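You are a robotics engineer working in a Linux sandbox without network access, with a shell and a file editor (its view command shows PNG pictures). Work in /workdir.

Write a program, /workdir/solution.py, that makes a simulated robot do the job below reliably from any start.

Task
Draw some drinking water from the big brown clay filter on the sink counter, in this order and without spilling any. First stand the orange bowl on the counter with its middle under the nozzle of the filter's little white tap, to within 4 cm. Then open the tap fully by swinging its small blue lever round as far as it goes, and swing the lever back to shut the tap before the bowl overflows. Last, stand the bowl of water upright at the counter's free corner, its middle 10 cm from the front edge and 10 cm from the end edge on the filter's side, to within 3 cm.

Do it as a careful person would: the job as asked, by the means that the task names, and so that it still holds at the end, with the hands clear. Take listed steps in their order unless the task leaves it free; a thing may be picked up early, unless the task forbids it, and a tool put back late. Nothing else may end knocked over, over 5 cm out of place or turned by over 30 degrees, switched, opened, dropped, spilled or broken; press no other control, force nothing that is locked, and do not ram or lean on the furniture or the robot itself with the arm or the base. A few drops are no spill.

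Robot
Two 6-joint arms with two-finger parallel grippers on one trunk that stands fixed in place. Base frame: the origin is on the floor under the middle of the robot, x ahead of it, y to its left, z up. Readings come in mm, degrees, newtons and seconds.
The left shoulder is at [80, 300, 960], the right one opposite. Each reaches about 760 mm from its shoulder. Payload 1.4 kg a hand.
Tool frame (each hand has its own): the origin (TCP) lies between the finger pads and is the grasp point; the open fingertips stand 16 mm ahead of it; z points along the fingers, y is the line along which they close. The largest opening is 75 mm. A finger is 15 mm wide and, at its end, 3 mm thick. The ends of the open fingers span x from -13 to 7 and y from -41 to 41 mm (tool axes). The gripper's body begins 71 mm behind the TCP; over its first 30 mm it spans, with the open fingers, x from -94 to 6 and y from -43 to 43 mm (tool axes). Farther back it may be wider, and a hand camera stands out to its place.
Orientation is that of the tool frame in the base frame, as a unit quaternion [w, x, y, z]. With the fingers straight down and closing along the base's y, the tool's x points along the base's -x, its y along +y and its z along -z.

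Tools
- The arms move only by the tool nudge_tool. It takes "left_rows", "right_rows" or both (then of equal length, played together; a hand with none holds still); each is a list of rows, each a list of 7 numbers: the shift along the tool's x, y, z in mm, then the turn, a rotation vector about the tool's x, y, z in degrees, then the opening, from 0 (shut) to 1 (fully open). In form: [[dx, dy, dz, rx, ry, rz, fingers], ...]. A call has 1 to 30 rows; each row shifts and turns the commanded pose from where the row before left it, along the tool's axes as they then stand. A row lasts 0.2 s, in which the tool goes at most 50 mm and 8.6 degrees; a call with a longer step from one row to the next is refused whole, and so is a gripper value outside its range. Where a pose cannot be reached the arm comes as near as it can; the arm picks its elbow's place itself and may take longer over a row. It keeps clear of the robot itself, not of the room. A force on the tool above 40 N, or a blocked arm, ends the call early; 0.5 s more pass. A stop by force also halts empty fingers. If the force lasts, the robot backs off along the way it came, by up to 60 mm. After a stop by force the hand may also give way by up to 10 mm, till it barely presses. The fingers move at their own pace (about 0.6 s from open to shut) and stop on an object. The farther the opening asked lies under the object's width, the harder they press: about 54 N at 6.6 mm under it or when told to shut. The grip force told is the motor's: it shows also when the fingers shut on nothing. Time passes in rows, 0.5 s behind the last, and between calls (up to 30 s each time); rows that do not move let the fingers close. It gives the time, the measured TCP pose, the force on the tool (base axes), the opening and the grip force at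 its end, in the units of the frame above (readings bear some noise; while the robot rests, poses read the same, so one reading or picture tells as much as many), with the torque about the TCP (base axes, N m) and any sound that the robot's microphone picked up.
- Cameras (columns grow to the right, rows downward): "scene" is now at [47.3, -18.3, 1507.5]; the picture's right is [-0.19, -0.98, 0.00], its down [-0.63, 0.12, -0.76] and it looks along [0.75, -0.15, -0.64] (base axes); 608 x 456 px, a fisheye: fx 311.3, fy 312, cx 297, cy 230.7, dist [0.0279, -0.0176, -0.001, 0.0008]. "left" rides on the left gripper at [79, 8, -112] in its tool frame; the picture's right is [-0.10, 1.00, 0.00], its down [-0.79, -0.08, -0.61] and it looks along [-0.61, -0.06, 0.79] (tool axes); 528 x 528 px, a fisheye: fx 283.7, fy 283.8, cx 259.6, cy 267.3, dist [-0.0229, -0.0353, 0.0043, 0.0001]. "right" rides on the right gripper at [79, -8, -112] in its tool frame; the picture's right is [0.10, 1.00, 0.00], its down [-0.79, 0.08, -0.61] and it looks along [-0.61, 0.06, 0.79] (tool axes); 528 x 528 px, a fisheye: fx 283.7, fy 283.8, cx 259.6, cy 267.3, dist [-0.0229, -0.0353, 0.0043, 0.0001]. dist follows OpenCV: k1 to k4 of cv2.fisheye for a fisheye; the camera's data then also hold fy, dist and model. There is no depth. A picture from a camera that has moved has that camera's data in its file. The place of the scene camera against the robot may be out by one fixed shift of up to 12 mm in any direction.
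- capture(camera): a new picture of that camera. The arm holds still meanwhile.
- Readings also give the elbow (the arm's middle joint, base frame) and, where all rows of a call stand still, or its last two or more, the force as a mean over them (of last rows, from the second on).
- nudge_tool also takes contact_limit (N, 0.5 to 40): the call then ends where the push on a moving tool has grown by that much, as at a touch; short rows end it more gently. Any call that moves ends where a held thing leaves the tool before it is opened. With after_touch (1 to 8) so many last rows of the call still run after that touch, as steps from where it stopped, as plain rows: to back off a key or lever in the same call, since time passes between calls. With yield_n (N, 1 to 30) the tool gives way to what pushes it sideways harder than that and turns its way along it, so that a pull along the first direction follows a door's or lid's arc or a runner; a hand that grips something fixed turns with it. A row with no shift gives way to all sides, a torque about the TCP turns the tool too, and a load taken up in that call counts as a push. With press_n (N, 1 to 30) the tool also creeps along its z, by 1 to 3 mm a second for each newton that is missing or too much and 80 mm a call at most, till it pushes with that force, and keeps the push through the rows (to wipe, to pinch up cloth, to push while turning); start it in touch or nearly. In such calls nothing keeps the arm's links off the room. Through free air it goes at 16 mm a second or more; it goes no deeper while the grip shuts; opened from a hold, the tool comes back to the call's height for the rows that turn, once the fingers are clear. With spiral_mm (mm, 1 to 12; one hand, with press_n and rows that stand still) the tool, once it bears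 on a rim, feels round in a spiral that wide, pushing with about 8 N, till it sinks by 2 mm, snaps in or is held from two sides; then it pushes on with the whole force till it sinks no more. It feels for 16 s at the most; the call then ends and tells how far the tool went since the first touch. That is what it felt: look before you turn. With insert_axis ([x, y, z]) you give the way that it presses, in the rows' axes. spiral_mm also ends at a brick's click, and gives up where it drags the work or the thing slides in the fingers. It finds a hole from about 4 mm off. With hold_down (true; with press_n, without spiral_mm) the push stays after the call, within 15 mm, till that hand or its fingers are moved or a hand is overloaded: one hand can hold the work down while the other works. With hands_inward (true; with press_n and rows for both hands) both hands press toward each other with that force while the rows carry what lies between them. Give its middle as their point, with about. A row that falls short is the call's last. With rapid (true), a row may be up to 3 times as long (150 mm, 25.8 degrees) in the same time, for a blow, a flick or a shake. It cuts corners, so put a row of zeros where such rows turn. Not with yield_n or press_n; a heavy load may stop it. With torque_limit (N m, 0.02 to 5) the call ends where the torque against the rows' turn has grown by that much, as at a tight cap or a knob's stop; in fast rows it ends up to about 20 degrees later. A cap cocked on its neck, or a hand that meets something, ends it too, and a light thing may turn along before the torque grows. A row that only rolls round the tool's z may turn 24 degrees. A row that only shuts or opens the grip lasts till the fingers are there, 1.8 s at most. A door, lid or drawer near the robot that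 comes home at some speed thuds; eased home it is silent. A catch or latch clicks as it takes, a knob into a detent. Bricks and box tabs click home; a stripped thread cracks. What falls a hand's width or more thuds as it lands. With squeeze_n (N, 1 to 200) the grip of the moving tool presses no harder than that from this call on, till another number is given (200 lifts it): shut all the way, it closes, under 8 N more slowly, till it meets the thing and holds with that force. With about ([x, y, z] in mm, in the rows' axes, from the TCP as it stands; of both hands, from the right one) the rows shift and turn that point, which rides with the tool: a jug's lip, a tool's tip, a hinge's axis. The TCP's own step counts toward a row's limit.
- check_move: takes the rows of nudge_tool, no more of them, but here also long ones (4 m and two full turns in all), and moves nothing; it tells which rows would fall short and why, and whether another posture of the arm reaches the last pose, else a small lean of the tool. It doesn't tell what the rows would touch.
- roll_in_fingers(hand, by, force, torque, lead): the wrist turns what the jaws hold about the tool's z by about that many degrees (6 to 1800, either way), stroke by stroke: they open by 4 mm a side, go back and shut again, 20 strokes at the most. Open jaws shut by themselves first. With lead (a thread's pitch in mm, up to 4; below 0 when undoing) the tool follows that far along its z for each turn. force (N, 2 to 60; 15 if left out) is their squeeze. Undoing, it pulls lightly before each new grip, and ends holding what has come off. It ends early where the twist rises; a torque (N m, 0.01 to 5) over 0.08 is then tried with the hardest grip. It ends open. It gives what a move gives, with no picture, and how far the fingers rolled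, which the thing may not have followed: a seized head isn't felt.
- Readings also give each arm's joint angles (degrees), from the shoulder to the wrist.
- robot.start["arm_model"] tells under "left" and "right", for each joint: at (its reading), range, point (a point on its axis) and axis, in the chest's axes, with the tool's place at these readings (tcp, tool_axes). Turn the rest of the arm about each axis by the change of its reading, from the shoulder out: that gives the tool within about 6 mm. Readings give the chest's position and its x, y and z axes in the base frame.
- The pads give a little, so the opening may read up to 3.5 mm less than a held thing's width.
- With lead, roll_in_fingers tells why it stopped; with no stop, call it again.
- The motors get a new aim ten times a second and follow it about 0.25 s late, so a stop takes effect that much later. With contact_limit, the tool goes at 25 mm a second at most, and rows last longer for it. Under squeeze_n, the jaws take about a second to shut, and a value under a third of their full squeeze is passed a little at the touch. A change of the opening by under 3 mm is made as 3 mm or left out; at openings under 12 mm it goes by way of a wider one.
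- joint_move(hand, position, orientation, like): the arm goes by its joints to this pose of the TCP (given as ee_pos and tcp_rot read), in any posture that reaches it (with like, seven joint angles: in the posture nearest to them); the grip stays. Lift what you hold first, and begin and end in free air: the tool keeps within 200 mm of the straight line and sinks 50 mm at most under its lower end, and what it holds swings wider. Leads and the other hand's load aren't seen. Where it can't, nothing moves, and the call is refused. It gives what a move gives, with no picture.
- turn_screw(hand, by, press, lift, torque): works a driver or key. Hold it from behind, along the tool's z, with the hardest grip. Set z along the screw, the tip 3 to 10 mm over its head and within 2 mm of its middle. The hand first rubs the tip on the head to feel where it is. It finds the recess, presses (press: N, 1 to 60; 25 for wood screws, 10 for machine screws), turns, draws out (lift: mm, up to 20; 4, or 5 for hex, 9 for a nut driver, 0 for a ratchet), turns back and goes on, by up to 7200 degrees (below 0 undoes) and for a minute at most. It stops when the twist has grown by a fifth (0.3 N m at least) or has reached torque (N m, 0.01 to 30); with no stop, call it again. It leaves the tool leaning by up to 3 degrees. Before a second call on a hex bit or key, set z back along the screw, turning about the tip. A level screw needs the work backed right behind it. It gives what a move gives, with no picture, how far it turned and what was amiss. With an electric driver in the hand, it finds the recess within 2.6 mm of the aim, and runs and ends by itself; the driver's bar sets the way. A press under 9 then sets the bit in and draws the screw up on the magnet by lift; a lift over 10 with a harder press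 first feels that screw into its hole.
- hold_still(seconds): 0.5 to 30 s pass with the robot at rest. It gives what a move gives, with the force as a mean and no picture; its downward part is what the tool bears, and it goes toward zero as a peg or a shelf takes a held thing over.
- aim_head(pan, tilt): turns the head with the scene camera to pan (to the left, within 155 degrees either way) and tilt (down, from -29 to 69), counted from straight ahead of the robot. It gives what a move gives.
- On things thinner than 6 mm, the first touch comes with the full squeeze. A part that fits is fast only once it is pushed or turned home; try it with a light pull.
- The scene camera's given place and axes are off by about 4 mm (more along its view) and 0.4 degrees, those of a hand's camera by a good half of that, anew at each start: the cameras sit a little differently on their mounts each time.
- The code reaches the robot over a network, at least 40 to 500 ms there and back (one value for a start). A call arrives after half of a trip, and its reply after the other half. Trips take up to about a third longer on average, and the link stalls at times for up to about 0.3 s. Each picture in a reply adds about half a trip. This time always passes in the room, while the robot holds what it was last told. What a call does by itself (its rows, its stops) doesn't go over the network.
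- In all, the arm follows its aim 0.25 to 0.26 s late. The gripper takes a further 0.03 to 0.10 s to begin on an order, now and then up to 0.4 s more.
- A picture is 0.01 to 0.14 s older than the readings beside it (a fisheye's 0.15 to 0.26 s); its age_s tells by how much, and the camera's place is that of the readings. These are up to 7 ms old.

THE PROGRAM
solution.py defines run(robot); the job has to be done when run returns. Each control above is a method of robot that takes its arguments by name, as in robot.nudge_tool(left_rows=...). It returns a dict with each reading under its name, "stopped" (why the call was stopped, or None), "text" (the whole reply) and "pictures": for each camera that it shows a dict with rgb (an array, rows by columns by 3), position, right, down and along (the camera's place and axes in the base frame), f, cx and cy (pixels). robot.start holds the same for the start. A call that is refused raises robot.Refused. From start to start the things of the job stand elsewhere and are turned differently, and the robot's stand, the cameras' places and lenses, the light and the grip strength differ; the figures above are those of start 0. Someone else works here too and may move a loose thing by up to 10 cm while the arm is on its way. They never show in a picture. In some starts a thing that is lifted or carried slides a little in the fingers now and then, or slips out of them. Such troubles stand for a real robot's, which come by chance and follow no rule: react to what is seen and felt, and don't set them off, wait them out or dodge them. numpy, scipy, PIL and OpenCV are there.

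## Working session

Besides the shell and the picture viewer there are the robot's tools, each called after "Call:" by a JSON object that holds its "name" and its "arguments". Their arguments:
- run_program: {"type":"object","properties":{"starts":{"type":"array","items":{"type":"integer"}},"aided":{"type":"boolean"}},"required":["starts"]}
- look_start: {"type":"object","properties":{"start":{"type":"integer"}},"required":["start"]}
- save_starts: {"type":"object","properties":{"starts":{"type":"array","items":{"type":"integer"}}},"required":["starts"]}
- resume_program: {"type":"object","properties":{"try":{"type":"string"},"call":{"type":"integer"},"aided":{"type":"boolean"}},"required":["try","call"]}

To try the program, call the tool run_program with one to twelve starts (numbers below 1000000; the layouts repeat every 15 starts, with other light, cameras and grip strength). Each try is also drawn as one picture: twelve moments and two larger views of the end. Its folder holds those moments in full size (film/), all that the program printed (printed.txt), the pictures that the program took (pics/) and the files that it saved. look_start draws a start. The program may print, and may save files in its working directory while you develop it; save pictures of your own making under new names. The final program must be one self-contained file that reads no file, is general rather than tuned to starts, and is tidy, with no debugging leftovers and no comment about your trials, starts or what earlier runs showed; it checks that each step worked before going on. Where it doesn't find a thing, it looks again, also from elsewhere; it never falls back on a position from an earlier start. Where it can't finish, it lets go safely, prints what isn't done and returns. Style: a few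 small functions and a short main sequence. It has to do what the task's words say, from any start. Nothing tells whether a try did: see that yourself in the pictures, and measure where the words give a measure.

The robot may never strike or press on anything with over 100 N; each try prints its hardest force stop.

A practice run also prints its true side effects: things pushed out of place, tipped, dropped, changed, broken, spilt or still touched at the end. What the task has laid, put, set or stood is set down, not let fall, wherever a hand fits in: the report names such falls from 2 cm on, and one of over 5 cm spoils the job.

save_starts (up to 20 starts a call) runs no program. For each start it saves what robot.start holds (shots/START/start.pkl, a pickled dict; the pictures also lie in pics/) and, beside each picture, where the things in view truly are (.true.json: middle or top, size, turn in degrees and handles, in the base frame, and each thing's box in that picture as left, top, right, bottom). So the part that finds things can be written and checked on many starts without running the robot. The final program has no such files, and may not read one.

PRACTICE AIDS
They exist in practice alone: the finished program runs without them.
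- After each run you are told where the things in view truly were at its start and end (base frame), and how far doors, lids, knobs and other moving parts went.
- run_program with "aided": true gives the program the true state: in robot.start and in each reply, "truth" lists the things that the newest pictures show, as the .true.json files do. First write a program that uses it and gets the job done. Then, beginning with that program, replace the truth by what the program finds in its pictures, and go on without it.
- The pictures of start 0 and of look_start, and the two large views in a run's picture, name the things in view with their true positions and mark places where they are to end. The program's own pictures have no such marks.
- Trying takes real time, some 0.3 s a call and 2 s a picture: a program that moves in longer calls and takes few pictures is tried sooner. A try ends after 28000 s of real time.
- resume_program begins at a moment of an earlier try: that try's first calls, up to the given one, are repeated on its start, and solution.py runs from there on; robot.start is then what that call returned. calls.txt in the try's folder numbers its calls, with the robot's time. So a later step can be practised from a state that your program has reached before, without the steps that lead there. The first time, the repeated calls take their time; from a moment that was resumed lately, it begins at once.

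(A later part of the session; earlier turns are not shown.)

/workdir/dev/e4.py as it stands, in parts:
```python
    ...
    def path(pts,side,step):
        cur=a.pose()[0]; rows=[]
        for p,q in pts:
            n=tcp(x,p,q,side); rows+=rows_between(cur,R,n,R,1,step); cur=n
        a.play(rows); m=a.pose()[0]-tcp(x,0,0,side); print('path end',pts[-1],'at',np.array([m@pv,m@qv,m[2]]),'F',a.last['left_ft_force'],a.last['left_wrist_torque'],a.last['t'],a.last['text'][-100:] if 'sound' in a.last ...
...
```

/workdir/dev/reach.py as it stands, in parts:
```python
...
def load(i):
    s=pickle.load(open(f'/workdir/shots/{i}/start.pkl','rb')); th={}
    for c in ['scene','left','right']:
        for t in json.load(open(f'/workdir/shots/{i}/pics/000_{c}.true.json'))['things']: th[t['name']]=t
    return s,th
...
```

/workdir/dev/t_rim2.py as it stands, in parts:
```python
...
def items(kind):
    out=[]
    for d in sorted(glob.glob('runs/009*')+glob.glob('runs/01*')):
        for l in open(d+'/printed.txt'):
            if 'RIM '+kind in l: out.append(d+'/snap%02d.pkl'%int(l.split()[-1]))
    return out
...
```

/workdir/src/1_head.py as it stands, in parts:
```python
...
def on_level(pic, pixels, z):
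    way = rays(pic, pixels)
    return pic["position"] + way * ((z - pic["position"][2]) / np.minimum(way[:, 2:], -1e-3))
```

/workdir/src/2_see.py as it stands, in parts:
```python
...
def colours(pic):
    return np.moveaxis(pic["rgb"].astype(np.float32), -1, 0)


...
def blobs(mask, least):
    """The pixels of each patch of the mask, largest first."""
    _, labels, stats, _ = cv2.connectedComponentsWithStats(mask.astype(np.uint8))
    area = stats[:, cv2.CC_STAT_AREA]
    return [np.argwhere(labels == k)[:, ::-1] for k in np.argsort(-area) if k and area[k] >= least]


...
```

```bash
cd /workdir && cat mk.sh && cat src/1_head.py src/2_see.py
```

```text
#!/bin/sh
cd /workdir; cat src/1_head.py src/2_see.py src/3_arm.py src/4_job.py "$@" > solution.py; python3 -m py_compile solution.py && wc -l solution.py
"""Draws water from the clay filter into the orange bowl and stands the bowl at the counter's free corner.

The left arm does all of it. The head camera gives the layout, and the hand camera guides every contact,
since the arm's readings are only roughly true. Lengths are in mm, angles in degrees, forces in N.
"""
from collections import namedtuple

import cv2
import numpy as np
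from scipy.optimize import least_squares
from scipy.spatial.transform import Rotation

COUNTER_Z, SLAB, BEVEL = 870, 25, 4
RIM_Z, RIM_RADIUS, WALL_LEAN = COUNTER_Z + 56, 65, 20
LEVER_Z, LEVER_TAIL, LEVER_END, LEVER_SIDE, LEVER_OPEN = COUNTER_Z + 156, 6.5, 34.5, 6, 80

TIP_AHEAD, HALF_OPEN = 16, 37.5
LEFT, RIGHT = 1, -1
PLAY = np.array([0.12, 0.55, 0.45, 0.4, 0.25, 0.25])  # by how much friction keeps each joint behind its aim
HEAD_VIEWS = [(5, 48), (-10, 40), (20, 55), (-30, 48), (40, 45)]
LIFT = 17  # the bowl is carried this low, so that a slip does no harm
FILL_TIME = 12  # seconds from opening the tap to shutting it

PROBES = 60
UP = np.array([0.0, 0.0, 1.0])
RING = np.array([[np.cos(a), np.sin(a), 0] for a in np.linspace(0, 2 * np.pi, 48, endpoint=False)])

Site = namedtuple("Site", "tap corner yaw")  # the lever's pivot, the free corner, the heading into the counter


class Failed(Exception):
    """A step that could not be done."""


# ---------------------------------------------------------------- geometry

def toward(heading):
    return np.array([np.cos(np.radians(heading)), np.sin(np.radians(heading)), 0.0])


def heading_of(vector):
    return np.degrees(np.arctan2(vector[1], vector[0]))


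def turn(vector):
    return Rotation.from_rotvec(vector, degrees=True).as_matrix()


def hand_axes(heading, pitch, lean=0):
    """Tool axes with the fingers pitched up from straight down toward the heading, leaning about it."""
    return Rotation.from_euler("ZXY", [heading, -lean, -pitch], degrees=True).as_matrix() @ np.diag([-1, 1, -1])


def at_height(point, z):
    return np.array([point[0], point[1], z], float)


def gap(a, b):
    """Distance in plan."""
    return np.hypot(a[0] - b[0], a[1] - b[1])


def stretch(pic, angle):
    """The fisheye's factor between a ray's angle and its distance from the picture's middle."""
    return 1 + sum(k * angle ** (2 * i + 2) for i, k in enumerate(pic["dist"]))


def project(pic, points):
    x, y, z = np.moveaxis((points - pic["position"]) @ np.array([pic["right"], pic["down"], pic["along"]]).T, -1, 0)
    off = np.hypot(x, y) + 1e-9
    angle = np.minimum(np.arctan2(off, z), 1.5)
    scale = angle * stretch(pic, angle) / off
    return np.stack([pic["cx"] + pic["f"] * scale * x, pic["cy"] + pic["fy"] * scale * y], -1)


def rays(pic, pixels):
    x, y = (pixels[:, 0] - pic["cx"]) / pic["f"], (pixels[:, 1] - pic["cy"]) / pic["fy"]
    angle = off = np.hypot(x, y) + 1e-9
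    for _ in range(8):
        angle = np.minimum(off / stretch(pic, angle), 1.5)
    scale = np.sin(angle) / off
    return np.c_[x * scale, y * scale, np.cos(angle)] @ np.array([pic["right"], pic["down"], pic["along"]])


def on_level(pic, pixels, z):
    way = rays(pic, pixels)
    return pic["position"] + way * ((z - pic["position"][2]) / np.minimum(way[:, 2:], -1e-3))


# ---------------------------------------------------------------- seeing

def colours(pic):
    return np.moveaxis(pic["rgb"].astype(np.float32), -1, 0)


def sample(image, pixels):
    return cv2.remap(image, pixels.astype(np.float32), None, cv2.INTER_LINEAR, borderMode=cv2.BORDER_REPLICATE)


def blobs(mask, least):
    """The pixels of each patch of the mask, largest first."""
    _, labels, stats, _ = cv2.connectedComponentsWithStats(mask.astype(np.uint8))
    area = stats[:, cv2.CC_STAT_AREA]
    return [np.argwhere(labels == k)[:, ::-1] for k in np.argsort(-area) if k and area[k] >= least]


def blue_blobs(pic, least):
    r, g, b = colours(pic)
    return blobs((b - r > 0.38 * b) & (b - g > 0.15 * b) & (b - r > 18), least)


def silhouette(pic, points):
    """The order of those points that make the outline of a convex shape."""
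    return cv2.convexHull(project(pic, points).astype(np.float32), returnPoints=False)[:, 0]


def nearest_edges(pic, points, order, image, reach, in_front):
    """Probes round an outline: the weights that place them, their normals, and where the image falls off there."""
    flat, order = project(pic, points), np.r_[order, order[0]]
    sides = np.diff(flat[order], axis=0)
    outward = np.sign(cv2.contourArea(flat[order].astype(np.float32), oriented=True)) * np.array([1, -1])
    length = np.r_[0, np.cumsum(np.linalg.norm(sides, axis=1))]
    side, part = np.divmod(np.interp(np.arange(PROBES) * length[-1] / PROBES, length, range(len(order))), 1)
    side, own = side.astype(int), np.eye(len(points))
    weights = own[order[side]] * (1 - part[:, None]) + own[order[side + 1]] * part[:, None]
    normals = sides[side][:, ::-1] * outward / np.linalg.norm(sides[side], axis=1, keepdims=True)
    steps = np.arange(-reach - 1, reach + 1.1, 0.25)
    profile = sample(image, (weights @ flat)[:, None] + steps[:, None] * normals[:, None])
    fall = profile[:, :-8] - profile[:, 8:]
    edges = weights @ flat + steps[4:-4][fall.argmax(1), None] * normals
    clear = fall.max(1) > max(8, 0.15 * np.percentile(fall.max(1), 80))
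    for outline in in_front:
        clear &= [cv2.pointPolygonTest(outline, probe.tolist(), True) < -1 for probe in weights @ flat]
    return weights[clear], normals[clear], edges[clear]


def fit_outlines(pic, parts, start, spread, reaches):
    """Fits x so that each part (points(x), their order, image) lies on its image's edges; gives x and the match."""
    x = np.array(start, float)
    for reach in reaches:
        found, in_front = [], []
        for points, order, image in parts:
            found.append((points, *nearest_edges(pic, points(x), order(points(x)), image, reach, in_front)))
            in_front.append(project(pic, points(x)).astype(np.float32))

        def misfit(x):
            return np.concatenate([((project(pic, weights @ points(x)) - edges) * normals).sum(1)
                                   for points, weights, normals, edges in found])

        weight = 1 / np.sqrt(1 + (misfit(x) * 2.5 / reach) ** 2)
        for _ in range(3):
            x = least_squares(lambda x: np.r_[weight * misfit(x), (x - start) / spread], x, max_nfev=4).x
            weight = 1 / np.sqrt(1 + (misfit(x) * 5 / reach) ** 2)
    return x, np.sum(np.abs(misfit(x)) < 1.2) / (PROBES * len(parts))


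def as_given(points):
    return np.arange(len(points))


def rough_rim(pic, pixels):
    """The rim's middle from the width of the bowl's patch and from its top, which is the rim's far side."""
    way = rays(pic, pixels)
    ahead = toward(heading_of(way.mean(0)))
    way = way / (way @ ahead)[:, None]
    aside = way @ np.cross(UP, ahead)
    half = np.ptp(np.arctan(aside)) / 2
    distance, ahead = RIM_RADIUS / np.sin(half), toward(heading_of(ahead) + np.degrees(np.arctan(aside.min()) + half))
    top = way[np.abs(aside) < 0.3 * half, 2].max(initial=-3)
    return pic["position"] + distance * ahead + (distance + RIM_RADIUS) * top * UP


def find_rim(pic, height=None):
    """The middle of the bowl's rim, or None. With a height, the rim is taken to be level there."""
    r, g, b = colours(pic)
    rim = [(lambda x: x[:3] + RIM_RADIUS * RING @ turn([*x[3:], 0]).T, as_given, r - (0.6 if height else 0.25) * b)]
    for pixels in blobs((r - b > 60) & (r > 1.4 * b) & (r > g) & (g > 0.2 * r), 300)[:2]:
        if height:
            middle = at_height(on_level(pic, pixels, height - 3).mean(0), height)
            x, match = fit_outlines(pic, rim, [*middle, 0, 0], [50, 50, 0.1, 0.1, 0.1], (12, 8, 4, 2))
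        else:
            x, match = fit_outlines(pic, rim, [*rough_rim(pic, pixels), 0, 0], [50, 50, 50, 6, 6], (28, 16, 8, 4, 3))
        if match > (0.4 if height else 0.55) and abs(x[2] - RIM_Z) < 70:
            return x[:3]
    return None


def tap_parts(pic, yaw):
    """The near side of the tap's body and its lever, for x: the pivot, a small turn of the whole, the lever's angle."""
    r, _, b = colours(pic)
    box = np.array([[u, v, z] for u in (-LEVER_TAIL, LEVER_END) for v in (-LEVER_SIDE, LEVER_SIDE) for z in (-5, 5)])
    box = np.concatenate([box - np.sign(box) * bevel for bevel in 1.2 * (1 - np.eye(3))])

    def lever(x):
        return x[:3] + box @ (turn(x[3:6]) @ turn((yaw + 180 + x[6]) * UP)).T

    def body(x):
        arc = 8 * RING[:25:2] @ turn((heading_of(pic["position"] - x[:3]) - 90) * UP).T
        return x[:3] + np.r_[arc - 43 * UP, arc[::-1] - 5 * UP] @ turn(x[3:6]).T

    return [(body, as_given, np.minimum(r, b)),
            (lever, lambda points: silhouette(pic, points), 200 * (b - r) / (b + r + 60))]


def fit_tap(pic, yaw, guess, spread):
    """The tap as the hand camera sees it (x of tap_parts), or None."""
    parts = tap_parts(pic, yaw)
    way = parts[1][0](guess).mean(0) - pic["position"]
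    shifts = [rays(pic, pixels).mean(0) * np.linalg.norm(way) - way for pixels in blue_blobs(pic, 60)]
    best, best_match = None, 0.4
    for shift in [s for s in sorted(shifts, key=np.linalg.norm) if np.linalg.norm(s) < 70][:2]:
        x, match = fit_outlines(pic, parts, guess + np.r_[shift, 0, 0, 0, 0], spread, (12, 8, 5, 3, 2))
        if match > best_match:
            best, best_match = x, match
    return best


def find_lever(pic):
    """In a head picture: the pivot of the shut lever and the heading from it to the filter, or None."""
    r, g, b = colours(pic)
    clay = ((r > 1.25 * g + 2) & (r > 1.1 * b) & (r < 150)).astype(np.float32)
    for pixels in blue_blobs(pic, 15):
        blue = (b - r)[pixels[:, 1], pixels[:, 0]]
        points = on_level(pic, pixels[blue > 0.45 * blue.max()], LEVER_Z + 1)
        middle = points.mean(0)
        axes = np.linalg.svd(points - middle, full_matrices=False)[2]
        length, width = np.ptp((points - middle) @ axes[:2].T, axis=0)
        if not (25 < length < 70 and width < 0.7 * length and np.hypot(*middle[:2]) < 1100):
            continue
        for way in (axes[0], -axes[0]):
            if sample(clay, project(pic, (middle + 120 * way + 40 * RING)[None])).mean() > 0.7:
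                return middle + way * (LEVER_END - LEVER_TAIL) / 2, heading_of(way)
    return None


def edge_steps(pic, image, origin, outward, along):
    """Distances outward from the origin, and by how much the image rises across a line on the counter there."""
    distances = np.arange(80.0, 400.0, 2.0)
    strips = sample(image, project(pic, origin + distances[:, None, None] * outward + along))
    return distances[2:-2], np.median(strips[4:] + strips[3:-1] - strips[1:-3] - strips[:-4], axis=1) / 2


def find_site(pic):
    """The tap and the counter's free corner in a head picture, or None."""
    lever = find_lever(pic)
    if lever is None:
        return None
    tap, heading = lever
    r, g, b = colours(pic)
    dark, beige = -np.log(g + 25), (r - b) / (r + g + b + 40)
    foot, span = at_height(tap, COUNTER_Z), np.linspace(-150, 100, 60)[:, None]

    def edges(yaw):
        return (edge_steps(pic, dark, foot, toward(yaw + 180), span * toward(yaw + 90)),
                edge_steps(pic, beige, foot, toward(yaw - 90), span * toward(yaw)))

    yaw = max(heading + np.arange(-20, 20.1, 0.5), key=lambda yaw: np.prod([rise.max() for _, rise in edges(yaw)]))
    (distances, darker), (_, beiger) = edges(yaw)
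    if darker.max() < 0.3 or beiger.max() < 0.015:
        return None
    first = np.argmax(darker > 0.6 * darker.max())
    front, end = distances[first + darker[first:first + 5].argmax()] + BEVEL, distances[beiger.argmax()]
    beyond = (pic["position"] - foot) @ toward(yaw - 90) - end  # from there the slab's own side is seen too
    end -= SLAB * max(beyond, 0) / (pic["position"][2] - COUNTER_Z)
    return Site(tap, foot + front * toward(yaw + 180) + end * toward(yaw - 90), yaw)
```

```bash
cd /workdir && cat src/3_arm.py src/4_job.py && cat dev/hooks.py && ls runs dev
```

```text
# ---------------------------------------------------------------- moving

class Arm:
    """The left arm, moved in straight lines with the play of its joints allowed for."""

    def __init__(self, robot):
        self.robot, self.state, self.opening, self.lag = robot, robot.start, 1.0, np.zeros(6)

    @property
    def position(self):
        return np.array(self.state["left_ee_pos"], float)

    @property
    def axes(self):
        return Rotation.from_quat(np.roll(self.state["left_tcp_rot"], -1)).as_matrix()

    def picture(self):
        return self.robot.capture(camera="left")["pictures"]["left"]

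    def jacobian(self):
        """The tool's shift and turn for one degree at each joint."""
        model = self.robot.start["arm_model"]["left"]
        axes, shift, lines = np.eye(3), np.zeros(3), []
        for axis, point, at, now in zip(model["axis"], model["point"], model["at"], self.state["left_joint angles"]):
            if any(axis):
                lines.append((axes @ axis, axes @ point + shift))
                step = turn(np.multiply(axis, now - at))
                axes, shift = axes @ step, shift + axes @ (point - step @ point)
        tcp = axes @ model["tcp"] + shift
        return np.array([np.r_[np.radians(np.cross(axis, tcp - point)), axis] for axis, point in lines]).T

    def stroke(self, points, axes, speed):
        """One pass through the points; tells whether it ran to its end."""
        position, now, jacobian, rows = self.position, self.axes, self.jacobian(), []
        for point in points:
            move = np.r_[point - position, Rotation.from_matrix(axes @ now.T).as_rotvec(degrees=True)]
            count = 1 + int(max(np.linalg.norm(move[:3]) / (0.2 * speed), np.linalg.norm(move[3:]) / 5))
            for _ in range(count):
                lag = np.clip(self.lag + 5 * np.linalg.lstsq(jacobian, move / count, rcond=1e-3)[0], -PLAY, PLAY)
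                step, self.lag = move / count + jacobian @ (lag - self.lag), lag
                rows.append([*(step.reshape(2, 3) @ now).ravel().tolist(), self.opening])
                now = turn(move[3:] / count) @ now
            position = point
        for first in range(0, len(rows), 30):
            self.state = self.robot.nudge_tool(left_rows=rows[first:first + 30])
            if self.state["stopped"]:
                return False
        return True

    def go(self, point, axes, speed=120, within=10):
        """Goes to the pose, correcting by the readings; tells whether it got there."""
        for _ in range(4):
            if not self.stroke([point], axes, speed):
                return False
            if np.linalg.norm(self.position - point) < within:
                return True
        return np.linalg.norm(self.position - point) < within + 4

    def grip(self, opening):
        self.opening = opening
        self.state = self.robot.nudge_tool(left_rows=[[0, 0, 0, 0, 0, 0, opening]])

    def wait(self, seconds):
        self.state = self.robot.hold_still(seconds=float(max(seconds, 0.5)))

    def holds(self):
        return self.opening == 0 and self.state["left_opening"] > 1.0


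class Head:
    """The head camera, which looks about when a thing is not in its view."""

    def __init__(self, robot):
        self.robot, self.aim = robot, None

    def find(self, finder, *args, views=HEAD_VIEWS):
        for view in views:
            if view != self.aim:
                self.aim = view
                self.robot.aim_head(pan=view[0], tilt=view[1])
            found = finder(self.robot.capture(camera="scene")["pictures"]["scene"], *args)
            if found is not None:
                return found
        return None


# ---------------------------------------------------------------- the bowl

def rim_grip(site, rim, up=0, back=0):
    """The pose that pinches the bowl's wall on its left side, or a pose above and behind that one."""
    heading = site.yaw + 35
    return rim + 60 * toward(heading + 90) - back * toward(heading) + (up - 10) * UP, hand_axes(heading, 56, WALL_LEAN)


def park(arm):
    """Takes the hand back to where it hides nothing from the head."""
    arm.go(np.array([330.0, 320.0, 1060.0]), hand_axes(0, 50), within=30)


def take_bowl(arm, site, rim):
    """Closes in on the rim, looking anew at each stop, and pinches it; tells whether the bowl is held."""
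    near = False
    for _ in range(6):
        arm.opening = 0.55
        if not arm.go(*rim_grip(site, rim, *((55, 15) if near else (90, 70))), within=5 if near else 15):
            return False
        seen = find_rim(arm.picture())
        if seen is None:
            return False
        rim, moved = seen, np.linalg.norm(seen - rim)
        if near and moved < 12:
            if arm.go(*rim_grip(site, rim, 28), 60, 2.5) and arm.go(*rim_grip(site, rim), 40, 2.5):
                arm.grip(0)
            return arm.holds()
        near = moved < 45
    return False


def carry_bowl(arm, shift):
    """Lifts the bowl just off the counter, moves it by the shift and lowers it till the counter bears it."""
    start, axes = arm.position, arm.axes
    for place in np.linspace(start, start + shift, 2 + int(np.linalg.norm(shift) / 50)):
        if not (arm.go(place + LIFT * UP, axes, 45, 4) and arm.holds()):
            place = arm.position
            break
    if arm.holds():
        arm.go(at_height(place, start[2] + 4), axes, 25, 4)
    for _ in range(4):
        height = arm.position[2]
        if not (arm.holds() and arm.stroke([at_height(place, height - 9)], axes, 25)) or height - arm.position[2] < 4:
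            break


def leave_bowl(arm, site):
    """Opens the fingers, lifts them off the rim and draws back."""
    arm.grip(0.55)
    start, axes = arm.position, arm.axes
    if not any(arm.go(start + 42 * UP, axes, 50, 6) for _ in range(2)):
        raise Failed("the hand does not come free of the bowl")
    arm.go(start + 90 * UP - 70 * toward(site.yaw + 35), axes, within=20)


def place_bowl(arm, head, site, goal, within, short):
    """Stands the bowl at the goal, aiming a little short of it; takes it up again till the head sees it there."""
    for _ in range(7):
        rim = head.find(find_rim, RIM_Z, views=HEAD_VIEWS[:1])
        if rim is None:
            park(arm)
            rim = head.find(find_rim, RIM_Z)
        if rim is None:
            raise Failed("the bowl is not to be seen")
        if gap(rim, goal) < within:
            return
        if take_bowl(arm, site, rim):
            held = head.find(find_rim, RIM_Z, views=HEAD_VIEWS[:1])
            carry_bowl(arm, at_height(goal - short * toward(site.yaw) - (rim if held is None else held), 0))
        leave_bowl(arm, site)
    raise Failed("the bowl could not be brought to its place")


# ---------------------------------------------------------------- the tap

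class Lever:
    """Works the tap's lever with the open hand as a fork: its left finger opens, its right finger shuts.

    A fingertip's place is told from the pivot: so far out toward the hand, and so far to the right.
    """

    READY = (24, -30)
    OPENING = [(22, 10), (19, 22), (14, 34)]
    SHUTTING = [(-3, 45), (-3, 20), (8, 11), (16, 0), (23, -14), (24, -28)]

    def __init__(self, arm, site):
        self.arm, self.yaw, self.axes = arm, site.yaw, hand_axes(site.yaw + 20, 90)
        self.tap = np.r_[site.tap, 0, 0, 0, 0]

    def tcp(self, out, right, finger=LEFT):
        return self.tap[:3] - self.axes @ [0, right + finger * HALF_OPEN, out + TIP_AHEAD] - UP

    def look(self, angle, spread):
        """Fits the tap anew; gives the lever's angle, or None."""
        tap = fit_tap(self.arm.picture(), self.yaw, np.r_[self.tap[:6], angle], np.r_[30, 30, 30, spread])
        if tap is not None:
            self.tap = tap
            return tap[6]
        return None

    def approach(self):
        self.arm.opening = 1.0
        for out, up, within in ((105, 30, 15), (60, 0, 5), (self.READY[0], 0, 2.5)):
            for aside in (0, 12, -12):
                if (self.arm.go(self.tcp(out, self.READY[1] + aside * out / 60) + up * UP, self.axes, 100, within)
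                        and self.look(0, [2, 2, 2, 0.1]) is not None):
                    break
            else:
                raise Failed("the hand cannot get to the tap")

    def swing(self, path, finger, angle):
        """Swings the lever along the path toward the angle; tells whether it is then seen there."""
        self.arm.go(self.tcp(*self.READY), self.axes, 60, 3)
        self.arm.stroke([self.tcp(*tip, finger) for tip in path], self.axes, 45)
        self.arm.stroke([self.tcp(27, 12 * finger, finger), self.tcp(*self.READY)], self.axes, 90)
        seen = self.look(angle, [0.2, 0.2, 0.2, 30])
        return seen is not None and abs(seen - angle) < 5

    def leave(self):
        self.arm.go(self.tcp(110, self.READY[1]) + 30 * UP, self.axes, within=20)


def draw_water(arm, site):
    """Opens the tap fully over the bowl, lets it run and shuts it."""
    lever = Lever(arm, site)
    lever.approach()
    began = arm.state["t"]
    try:
        if not any(lever.swing(lever.OPENING, LEFT, LEVER_OPEN) for _ in range(2)):
            raise Failed("the lever is not seen at its stop")
        arm.wait(began + FILL_TIME - arm.state["t"])
    finally:
        shut = any(lever.swing(lever.SHUTTING, RIGHT, 0) for _ in range(4))
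        lever.leave()
    if not shut:
        raise Failed("the lever is not seen shut")


# ---------------------------------------------------------------- the job

def run(robot):
    arm, head = Arm(robot), Head(robot)
    try:
        arm.go(arm.position + 100 * UP, arm.axes, within=25)
        park(arm)
        site = head.find(find_site)
        if site is None:
            raise Failed("the tap and the counter's corner are not to be seen")
        place_bowl(arm, head, site, site.tap - 16 * toward(site.yaw), 20, 16)
        draw_water(arm, site)
        place_bowl(arm, head, site, site.corner + 100 * (toward(site.yaw) + toward(site.yaw + 90)), 13, 5)
        park(arm)
    except (Failed, robot.Refused) as trouble:
        print("Not done:", trouble)


# ======== DEV HOOKS
import pickle, sys
np.set_printoptions(precision=1, suppress=True, linewidth=170)
_S = dict(n=0, t=0, truth={}, match=[])
def _note(r):
    _S['t'] = r.get('t', _S['t'])
    for t in r.get('truth', []) or []: _S['truth'][t['name']] = t
def _wrap(obj, name, after):
    f = getattr(obj, name) if not isinstance(obj, dict) else obj[name]
    def g(*a, **k):
        out = f(*a, **k); after(out, *a, **k); return out
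    if isinstance(obj, dict): obj[name] = g
    else: setattr(obj, name, g)
def _p(*a): print('%6.1f' % _S['t'], *a)
def _stroke(ok, arm, points, axes, speed):
    _note(arm.state)
    _p(' stroke', np.array(points[-1]), 'err', arm.position - points[-1], 'rot %.1f' % np.linalg.norm(Rotation.from_matrix(axes @ arm.axes.T).as_rotvec(degrees=True)),
       'F', arm.state['left_ft_force'], 'open', arm.state['left_opening'], 'elbow %.0f' % arm.state['left_joint angles'][3], '' if ok else 'STOPPED ' + str(arm.state['stopped']),
       [l for l in arm.state['text'].split('\n') if 'sound' in l] or '')
_wrap(Arm, 'stroke', _stroke)
_wrap(Arm, 'go', lambda ok, *a, **k: ok or _p(' GO FAILED'))
_wrap(Arm, 'grip', lambda o, arm, op: _p('grip', op, arm.state['left_opening'], arm.state['left_finger_force']))
G = globals()
_wrap(G, 'fit_outlines', lambda o, *a: _S['match'].append((o[0].round(1).tolist(), round(float(o[1]), 2))))
def _m():
    m, _S['match'] = _S['match'], []; return m
def _b():
    t = _S['truth'].get('bowl'); return t and (t['centre'], t['tilt'])
_wrap(G, 'find_rim', lambda o, pic, height=None: _p('RIM', 'head' if height else 'hand', _m(), 'NONE' if o is None else '', 'true', _b(), 'snap', _S['n']))
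_wrap(G, 'fit_tap', lambda o, *a: _p('TAP', _m(), 'NONE' if o is None else '', 'true', _S['truth'].get('clay filter tap', {}).get('now'), 'snap', _S['n']))
_wrap(G, 'find_site', lambda o, *a: _p('SITE', o, 'true', _S['truth'].get('clay filter tap', {}).get('pivot')))
for _n in ('take_bowl', 'carry_bowl', 'leave_bowl', 'place_bowl', 'draw_water'):
    _wrap(G, _n, lambda o, *a, _n=_n, **k: _p('==', _n, o))
class _Robot:
    def __init__(s, r): s._r = r
    def __getattr__(s, n): return getattr(s._r, n)
    def capture(s, camera):
        r = s._r.capture(camera=camera); _note(r); _S['n'] += 1
        pickle.dump({'reply': dict(r), 'cam': camera, 'tag': ''}, open('snap%02d.pkl' % _S['n'], 'wb')); return r
_run = run
def run(robot):
    _note(robot.start); _run(_Robot(robot))
    r = _Robot(robot); r.capture('scene'); _p('END', _b())
dev:
arm.py
e1.py
e2.py
e3.py
e4.py
e5.py
hooks.py
lib.py
mont.py
reach.py
snaps.py
t_hand.py
t_rim.py
t_rim2.py
t_scene.py
tapfit.py
vis.py

runs:
002_start1
003_start2
005_start11
005_start9
006_start9
007_start2
008_start2
008_start24
008_start41
009_start2
010_start0
010_start1
010_start11
010_start12
010_start13
010_start14
010_start3
010_start4
010_start6
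010_start7
010_start8
010_start9
```

```bash
cd /workdir && cat dev/t_rim2.py && cat runs/010_start9/printed.txt | cut -c1-220
```

```text
import sys,glob,time,pickle,re
import numpy as np
from multiprocessing import Pool
np.set_printoptions(precision=2,suppress=True,linewidth=170)
src=open('/workdir/src/1_head.py').read()+open('/workdir/src/2_see.py').read()
def items(kind):
    out=[]
    for d in sorted(glob.glob('runs/009*')+glob.glob('runs/01*')):
        for l in open(d+'/printed.txt'):
            if 'RIM '+kind in l: out.append(d+'/snap%02d.pkl'%int(l.split()[-1]))
    return out
def one(a):
    expr,kind=a
    G={}; exec(src.replace("as_given, r - (0.6 if height else 0.25) * b)]","as_given, %s)]"%expr),G); M=[]; f0=G['fit_outlines']
    def f1(*a):
        o=f0(*a); M.append(o); return o
    G['fit_outlines']=f1; R=[]
    for f in items(kind):
        s=pickle.load(open(f,'rb')); r=s['reply']; p=r['pictures'][s['cam']]; M.clear()
        G['find_rim'](p,926 if kind=='head' else None); b=[t for t in r['truth'] if t['name']=='bowl']
        if M and b: x,m=M[0]; R.append((f,m,x[:3]-b[0]['centre']-[0,0,28],x[3:],b[0]['tilt']))
    m=np.array([r[1] for r in R]); dev=[]
    for d in set(r[0].split('/')[1] for r in R):
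        e=np.array([r[2] for r in R if r[0].split('/')[1]==d and r[4]==0]); dev+=list(np.linalg.norm((e-np.median(e,0))[:,:2],axis=1))
    return f"{kind} {expr:28s} n {len(m)} match pct(0,2,10,50) {np.percentile(m,[0,2,10,50])} scatter(50,90,100) {np.percentile(dev,[50,90,100])} worst {[R[i][0][5:] for i in np.argsort(m)[:3]]}"
if __name__=='__main__':
    E=sys.argv[1:]
    for o in Pool(2).map(one,[(e,k) for k in('hand','head') for e in E]): print(o)
   1.6  stroke [400.2 300.8 985.6] err [ 0.6 -0.6 -1.6] rot 0.1 F [-1.8, -0.2, -2.0] open 75.0 elbow 73  
   4.1  stroke [ 330.  320. 1060.] err [-1.4  1.6  1. ] rot 0.2 F [1.7, -0.5, 3.1] open 75.0 elbow 122  
   4.1 SITE Site(tap=array([ 635.9, -155.6, 1027. ]), corner=array([ 341.7, -121.6,  870. ]), yaw=np.float64(-44.3858351957452)) true [625.0, -151.0, 1025.0]
   4.1 RIM head [([608.4, 49.2, 926.0, 0.0, -0.0], 0.97)]  true ([607.0, 52.0, 898.0], 0) snap 2
   8.9  stroke [ 549.2  119.8 1006. ] err [-0.6  3.1 -3.8] rot 0.9 F [-8.6, 2.8, -2.0] open 40.9 elbow 99  
   8.9 RIM hand [([611.4, 37.9, 948.7, 0.3, -5.1], 0.88)]  true ([607.0, 52.0, 898.0], 0) snap 3
  10.2  stroke [606.4  99.6 993.7] err [ 3.5 -0.3  8.3] rot 1.0 F [-9.9, 2.6, -1.7] open 40.9 elbow 81  
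  10.9  stroke [606.4  99.6 993.7] err [ 0.5 -0.7  0.6] rot 0.3 F [3.3, -1.1, 1.2] open 40.9 elbow 82  
  10.9 RIM hand [([608.1, 44.3, 941.2, -0.5, -4.7], 0.98)]  true ([607.0, 52.0, 898.0], 0) snap 4
  12.4  stroke [617.9 103.5 959.2] err [-1.6 -3.3 -2.8] rot 0.3 F [-1.4, -0.6, 2.5] open 40.9 elbow 85  
  13.2  stroke [617.9 103.5 959.2] err [ 0.1  1.7 -0.1] rot 0.2 F [-4.7, 0.8, -1.7] open 40.9 elbow 84  
  14.5  stroke [617.9 103.5 931.2] err [-0.1 -0.3  0.3] rot 0.2 F [-0.4, 0.0, 2.5] open 40.9 elbow 88  
  14.5 grip 0 4.2 53.0
  14.5 == take_bowl True
  14.5 RIM head [([616.3, 49.9, 926.0, -0.0, -0.0], 0.83)]  true ([613.0, 52.0, 900.0], 3) snap 5
  16.5  stroke [617.7 103.1 947.6] err [-1.1  0.7 -9.5] rot 1.4 F [1.7, -0.7, -2.8] open 4.2 elbow 86  
  17.5  stroke [617.7 103.1 947.6] err [0.1 0.5 0.6] rot 0.4 F [6.6, -1.5, -0.9] open 4.2 elbow 86  
  19.2  stroke [616.9  57.3 947.6] err [1.5 0.8 6.4] rot 0.9 F [-7.8, 3.5, -0.5] open 3.9 elbow 80  
  20.0  stroke [616.9  57.3 947.6] err [-0.1 -0.  -0.5] rot 0.3 F [-3.7, 2.1, 0.4] open 3.9 elbow 81  
  21.8  stroke [616.1  11.6 947.6] err [0.5 0.9 1.2] rot 0.1 F [-8.2, 5.7, -1.4] open 3.9 elbow 73  
  23.5  stroke [615.2 -34.2 947.6] err [ 0.3 -0.9  1.1] rot 0.2 F [-10.4, 6.3, -1.6] open 3.9 elbow 63  
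  25.1  stroke [614.4 -80.  947.6] err [-0.2  0.6  1.5] rot 0.4 F [-9.2, 7.5, -1.9] open 3.9 elbow 49  
  26.2  stroke [614.4 -80.  934.6] err [ 2.1 -1.7  0.2] rot 0.5 F [8.5, -4.3, 0.9] open 3.9 elbow 51  
  27.2  stroke [614.4 -80.  925.8] err [ 3.2 -2.1  8.8] rot 1.3 F [7.0, -4.5, 2.0] open 3.9 elbow 52  
  27.2 == carry_bowl None
  27.2 grip 0.55 40.9 0.1
  29.7  stroke [615.5 -80.9 970.2] err [ 0.1  0.1 17.9] rot 1.2 F [-9.7, 6.8, -2.2] open 40.9 elbow 42  
  30.7  stroke [615.5 -80.9 970.2] err [ -0.6   0.1 -25.6] rot 2.1 F [6.2, -4.2, 1.4] open 40.9 elbow 45  
  31.8  stroke [615.5 -80.9 970.2] err [-0.3  0.7 -0.8] rot 0.5 F [5.3, -3.7, -0.9] open 40.9 elbow 43  
  33.2  stroke [ 546.4  -69.5 1018.2] err [-0.4 -0.7 -0.5] rot 0.3 F [9.8, -7.1, 2.2] open 40.9 elbow 67  
  33.2 == leave_bowl None
  33.2 RIM head [([617.9, -136.1, 926.0, -0.0, -0.0], 0.72)]  true ([615.0, -129.0, 898.0], 0) snap 6
  33.2 == place_bowl None
  35.5  stroke [ 522.6 -112.5 1056. ] err [0.4 0.5 8.6] rot 1.4 F [2.0, -0.7, 0.6] open 75.0 elbow 94  
  35.5 TAP [([616.8, -161.4, 1060.5, -0.7, -2.2, -1.1, -0.0], 0.7)]  true 0.0 snap 7
  36.6  stroke [ 544.5 -136.8 1059.5] err [ 0.5 -0.3 -0. ] rot 0.2 F [-7.0, 7.1, -1.2] open 75.0 elbow 82  
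  36.6 TAP [([619.4, -162.6, 1056.5, -1.4, -3.1, -1.2, -0.0], 0.8)]  true 0.0 snap 8
  37.7  stroke [ 579.8 -152.9 1055.5] err [-0.6 -1.6  1.3] rot 0.3 F [-9.2, 9.2, -0.5] open 75.0 elbow 67  
  37.7 TAP [([621.2, -156.4, 1056.7, -1.7, -3.1, -1.1, 0.0], 0.77)]  true 0.0 snap 9
  38.6  stroke [ 581.7 -146.7 1055.7] err [ 0.4 -1.7 -9.2] rot 0.9 F [4.0, -4.3, 1.4] open 75.0 elbow 69  
  39.4  stroke [ 581.7 -146.7 1055.7] err [-0.4 -0.3 -0.4] rot 0.0 F [4.3, -5.2, -1.2] open 75.0 elbow 69  
  41.8  stroke [ 564.4 -209.1 1055.7] err [ 0.1  3.  10.6] rot 1.1 F [-6.1, 9.7, -1.7] open 75.0 elbow 51  
  43.3  stroke [ 581.7 -146.7 1055.7] err [-13.4 -22.7 -12.8] rot 4.1 F [5.7, -10.5, 0.1] open 74.8 elbow 68  
  43.3 TAP [([658.6, -148.0, 1067.8, -1.7, -3.1, -1.1, 63.8], 0.31)] NONE true -0.0 snap 10
  44.7  stroke [ 581.7 -146.7 1055.7] err [-14.2 -18.  -12.7] rot 4.2 F [1.4, -9.5, -1.7] open 74.5 elbow 70  
  46.3  stroke [ 581.7 -146.7 1055.7] err [-16.7 -22.3 -16.2] rot 6.1 F [1.0, -1.4, 0.3] open 75.0 elbow 70 STOPPED stopped in row 3 (left hand): the arm was blocked (hand on something outside); the commanded pose is now
  46.3  GO FAILED
  48.3  stroke [ 564.4 -209.1 1055.7] err [ 4.   4.7 -5.8] rot 1.9 F [-6.4, 10.2, -2.2] open 75.0 elbow 50  
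  50.0  stroke [ 581.7 -146.7 1055.7] err [-14.7 -22.  -10.1] rot 3.9 F [6.3, -12.1, 0.1] open 74.8 elbow 69  
  50.0 TAP [([621.1, -138.4, 1056.5, -1.7, -3.1, -1.1, 96.6], 0.23), ([619.4, -117.9, 1058.4, -1.7, -3.1, -1.1, 83.7], 0.17)] NONE true -0.0 snap 11
  51.3  stroke [ 581.7 -146.7 1055.7] err [-13.8 -19.  -10.1] rot 4.2 F [1.5, -11.1, -1.7] open 74.5 elbow 69  
  52.5  stroke [ 581.7 -146.7 1055.7] err [-13.6 -15.9  -8.6] rot 4.0 F [4.0, -16.4, -2.8] open 74.2 elbow 70  
  53.9  stroke [ 581.7 -146.7 1055.7] err [-16.9 -21.9 -13.4] rot 6.2 F [1.2, -2.0, -0.9] open 75.0 elbow 70 STOPPED stopped in row 2 (left hand): the arm was blocked (hand on something outside); the commanded pose is no
  53.9  GO FAILED
  57.7  stroke [ 611.9  -80.2 1055.7] err [-52.  -71.4 -11.1] rot 14.4 F [2.4, -17.6, -1.3] open 73.9 elbow 79  
  60.0  stroke [ 581.7 -146.7 1055.7] err [-12.7 -11.2 -12.9] rot 4.6 F [-24.2, 5.3, -2.3] open 73.9 elbow 68  
  60.0 TAP [([640.7, -165.2, 1064.4, -1.7, -3.1, -1.1, -24.4], 0.24)] NONE true -0.0 snap 12
  61.7  stroke [ 581.7 -146.7 1055.7] err [-17.2 -19.5 -19. ] rot 5.8 F [-1.2, 1.3, 0.5] open 75.0 elbow 70 STOPPED stopped in row 2 (left hand): the arm was blocked (hand on something outside); the commanded pose is now
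  61.7  GO FAILED
  65.6  stroke [ 611.9  -80.2 1055.7] err [-51.2 -71.3  -9.2] rot 13.8 F [2.9, -17.3, -2.5] open 73.9 elbow 79  
  68.0  stroke [ 581.7 -146.7 1055.7] err [-14.   -8.7 -10.1] rot 4.4 F [-20.5, 3.0, -2.2] open 73.9 elbow 70  
  68.0 TAP [([622.7, -143.3, 1052.5, -1.7, -3.1, -1.1, 5.5], 0.62), ([630.4, -130.2, 1058.0, -1.7, -3.1, -1.1, 1.7], 0.29)]  true -0.0 snap 13
  69.9  stroke [ 583.1 -133.7 1051.5] err [-21.3 -29.7 -13.3] rot 5.7 F [-3.1, 2.4, -0.9] open 74.8 elbow 74 STOPPED stopped in row 3 (left hand): the arm was blocked (hand on something outside); the commanded pose is no
  69.9  GO FAILED
  73.9  stroke [ 613.3  -67.2 1051.5] err [-56.2 -78.1  -5. ] rot 15.6 F [-0.6, -17.3, -2.6] open 73.9 elbow 82  
  76.2  stroke [ 583.1 -133.7 1051.5] err [54.8 96.6 11.5] rot 18.4 F [-7.4, 6.4, -0.6] open 75.0 elbow 72  
  76.2 TAP [([623.7, -144.5, 1052.2, -1.7, -3.1, -1.1, -3.4], 0.7)]  true -0.0 snap 14
  78.4  stroke [ 505.8  -99.3 1081.2] err [ 1.6 -0.6 -5.5] rot 0.8 F [3.5, -1.2, -0.7] open 75.0 elbow 97  
Not done: the lever is not seen at its stop
  78.4 END ([615.0, -129.0, 898.0], 0)
```

```bash
cd /workdir && cat dev/snaps.py dev/reach.py; ls runs/010_start9; cat runs/010_start9/calls.txt | head -30
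```

```text
import sys,pickle,numpy as np
from PIL import Image, ImageDraw
exec(open('/workdir/src/1_head.py').read())
# usage: snaps.py cols size file... ; head pictures are cropped round the bowl when it is known
cols,size=int(sys.argv[1]),int(sys.argv[2]); ims=[]
for f in sys.argv[3:]:
    s=pickle.load(open(f,'rb')); r=s['reply']; p=r['pictures'][s['cam']]; im=Image.fromarray(p['rgb'])
    b=[t for t in r.get('truth',[]) or [] if t['name']=='bowl']
    if s['cam']=='scene' and b:
        x,y=project(p,np.array([b[0]['centre']])+[0,0,28.])[0].astype(int); im=im.crop((x-60,y-60,x+60,y+60))
    im=im.resize((size,size*im.height//im.width),Image.BICUBIC); ImageDraw.Draw(im).text((3,3),f[5:],fill=(255,255,0)); ims.append(im)
W=Image.new('RGB',(size*min(cols,len(ims)),size*((len(ims)+cols-1)//cols)))
for j,i in enumerate(ims): W.paste(i,(size*(j%cols),size*(j//cols)))
W.save('/tmp/m.png')
import sys; sys.path.insert(0,'/workdir/dev')
from lib import *
def load(i):
    s=pickle.load(open(f'/workdir/shots/{i}/start.pkl','rb')); th={}
    for c in ['scene','left','right']:
        for t in json.load(open(f'/workdir/shots/{i}/pics/000_{c}.true.json'))['things']: th[t['name']]=t
    return s,th
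def dirv(a): return np.array([np.cos(np.radians(a)),np.sin(np.radians(a)),0])
if __name__=='__main__':
  for i in [0,1,2,4,6,8,9,11,14]:
    s,T=load(i); piv=np.array(T['clay filter tap']['pivot']); yaw=T['sink counter near end']['yaw']
    for hand in ['left','right']:
        m=s['arm_model'][hand]; out=[]
        for pt in [45,60,75]:
            for h in [20,40]:
                R=tool(yaw+h,pt); P=piv-dirv(yaw+h)*18-dirv(yaw+h+90)*28
                q,e=ik(m,P,R); out.append(f'p{pt}h{h}: '+(f'el{q[3]:.0f} w{q[4]:.0f},{q[5]-90:.0f},{q[6]:.0f}' if e<1 else f'X{e:.0f}'))
        print(i,hand,' | '.join(out))
calls.txt
film
film.png
pics
printed.txt
snap01.pkl
snap02.pkl
snap03.pkl
snap04.pkl
snap05.pkl
snap06.pkl
snap07.pkl
snap08.pkl
snap09.pkl
snap10.pkl
snap11.pkl
snap12.pkl
snap13.pkl
snap14.pkl
snap15.pkl
solution.py
1 1.6 s nudge_tool
2 4.1 s nudge_tool
3 5.4 s aim_head
4 5.4 s capture
5 5.6 s capture
6 8.9 s nudge_tool
7 9.0 s capture
8 10.2 s nudge_tool
9 10.9 s nudge_tool
10 11.0 s capture
11 12.4 s nudge_tool
12 13.2 s nudge_tool
13 14.5 s nudge_tool
14 15.5 s nudge_tool
15 15.5 s capture
16 16.5 s nudge_tool
17 17.5 s nudge_tool
18 19.2 s nudge_tool
19 20.0 s nudge_tool
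20 21.8 s nudge_tool
21 23.5 s nudge_tool
22 25.1 s nudge_tool
23 26.2 s nudge_tool
24 27.2 s nudge_tool
25 28.1 s nudge_tool
26 29.7 s nudge_tool
27 30.7 s nudge_tool
28 31.8 s nudge_tool
29 33.2 s nudge_tool
30 33.2 s capture
```

```bash
cd /workdir && cat > /tmp/t_mask.py <<'EOF'
import sys,glob,pickle,numpy as np
sys.path.insert(0,'/workdir/dev')
np.set_printoptions(precision=2,suppress=True,linewidth=170)
exec(open('/workdir/src/1_head.py').read()+open('/workdir/src/2_see.py').read())
from t_rim2 import items
# colour statistics of the bowl's pixels (inside true rim) and of others in head pictures
for kind in ('head','hand'):
    for f in items(kind)[::7]:
        s=pickle.load(open(f,'rb')); r_=s['reply']; p=r_['pictures'][s['cam']]
        r,g,b=colours(p)
        out=[]
        for px in blobs((r - b > 60) & (r > 1.4 * b) & (r > g) & (g > 0.2 * r),300)[:3]:
            q=(g/np.maximum(r,1))[px[:,1],px[:,0]]
            out.append('%d g/r %s at %s'%(len(px),np.percentile(q,[10,50,90]),on_level(p,px,926).mean(0)[:2].round()))
        print(kind,f[9:],' | '.join(out))
EOF
python3 /tmp/t_mask.py
```

```text
head start2/snap02.pkl 1680 g/r [0.3  0.48 0.75] at [520. 157.]
head start2/snap20.pkl 917 g/r [0.34 0.43 0.67] at [438.   8.]
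head start0/snap17.pkl 1097 g/r [0.39 0.55 0.74] at [485. -43.]
head start11/snap11.pkl 1015 g/r [0.39 0.59 0.79] at [561. 153.]
head start12/snap06.pkl 1258 g/r [0.28 0.35 0.55] at [ 622. -142.] | 642 g/r [0.49 0.64 0.66] at [1441.  950.]
head start13/snap05.pkl 1855 g/r [0.34 0.44 0.77] at [480. 109.]
head start13/snap27.pkl 1200 g/r [0.3  0.43 0.69] at [555.  -2.]
head start14/snap16.pkl 901 g/r [0.32 0.38 0.69] at [653. 112.]
head start3/snap17.pkl 1393 g/r [0.35 0.49 0.83] at [574. 298.]
head start4/snap02.pkl 1461 g/r [0.29 0.45 0.74] at [599. 168.] | 394 g/r [0.48 0.58 0.61] at [1429. 1107.]
head start4/snap22.pkl 851 g/r [0.3  0.39 0.69] at [647.  33.]
head start6/snap18.pkl 1134 g/r [0.31 0.52 0.69] at [655.  75.] | 469 g/r [0.52 0.63 0.66] at [1437. 1120.]
head start7/snap08.pkl 1426 g/r [0.31 0.48 0.78] at [577. 283.]
head start7/snap28.pkl 582 g/r [0.29 0.39 0.6 ] at [650. 161.]
head start8/snap06.pkl 1794 g/r [0.28 0.36 0.57] at [555.  87.]
hand start2/snap03.pkl 11712 g/r [0.33 0.42 0.74] at [470. 179.]
hand start0/snap04.pkl 20316 g/r [0.33 0.41 0.68] at [571.  26.]
hand start11/snap06.pkl 10918 g/r [0.34 0.45 0.82] at [510. 156.]
hand start11/snap16.pkl 10894 g/r [0.34 0.46 0.82] at [511. 155.]
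hand start11/snap25.pkl 17614 g/r [0.33 0.4  0.75] at [476. 159.]
hand start13/snap13.pkl 12827 g/r [0.31 0.37 0.61] at [516.  25.]
hand start13/snap23.pkl 18774 g/r [0.3  0.36 0.62] at [512.  32.]
hand start14/snap03.pkl 12091 g/r [0.33 0.43 0.8 ] at [650. 268.]
hand start3/snap07.pkl 18865 g/r [0.32 0.39 0.8 ] at [538. 317.]
hand start3/snap18.pkl 11193 g/r [0.32 0.42 0.75] at [545. 312.]
hand start4/snap15.pkl 16699 g/r [0.29 0.33 0.48] at [603.  71.]
hand start6/snap13.pkl 8341 g/r [0.31 0.37 0.64] at [626. 103.]
hand start6/snap23.pkl 16152 g/r [0.3  0.36 0.52] at [615. 123.]
hand start7/snap09.pkl 11152 g/r [0.32 0.42 0.76] at [521. 300.]
hand start7/snap27.pkl 16061 g/r [0.3  0.36 0.46] at [535. 193.]
hand start8/snap03.pkl 11862 g/r [0.32 0.4  0.76] at [419. 210.]
```

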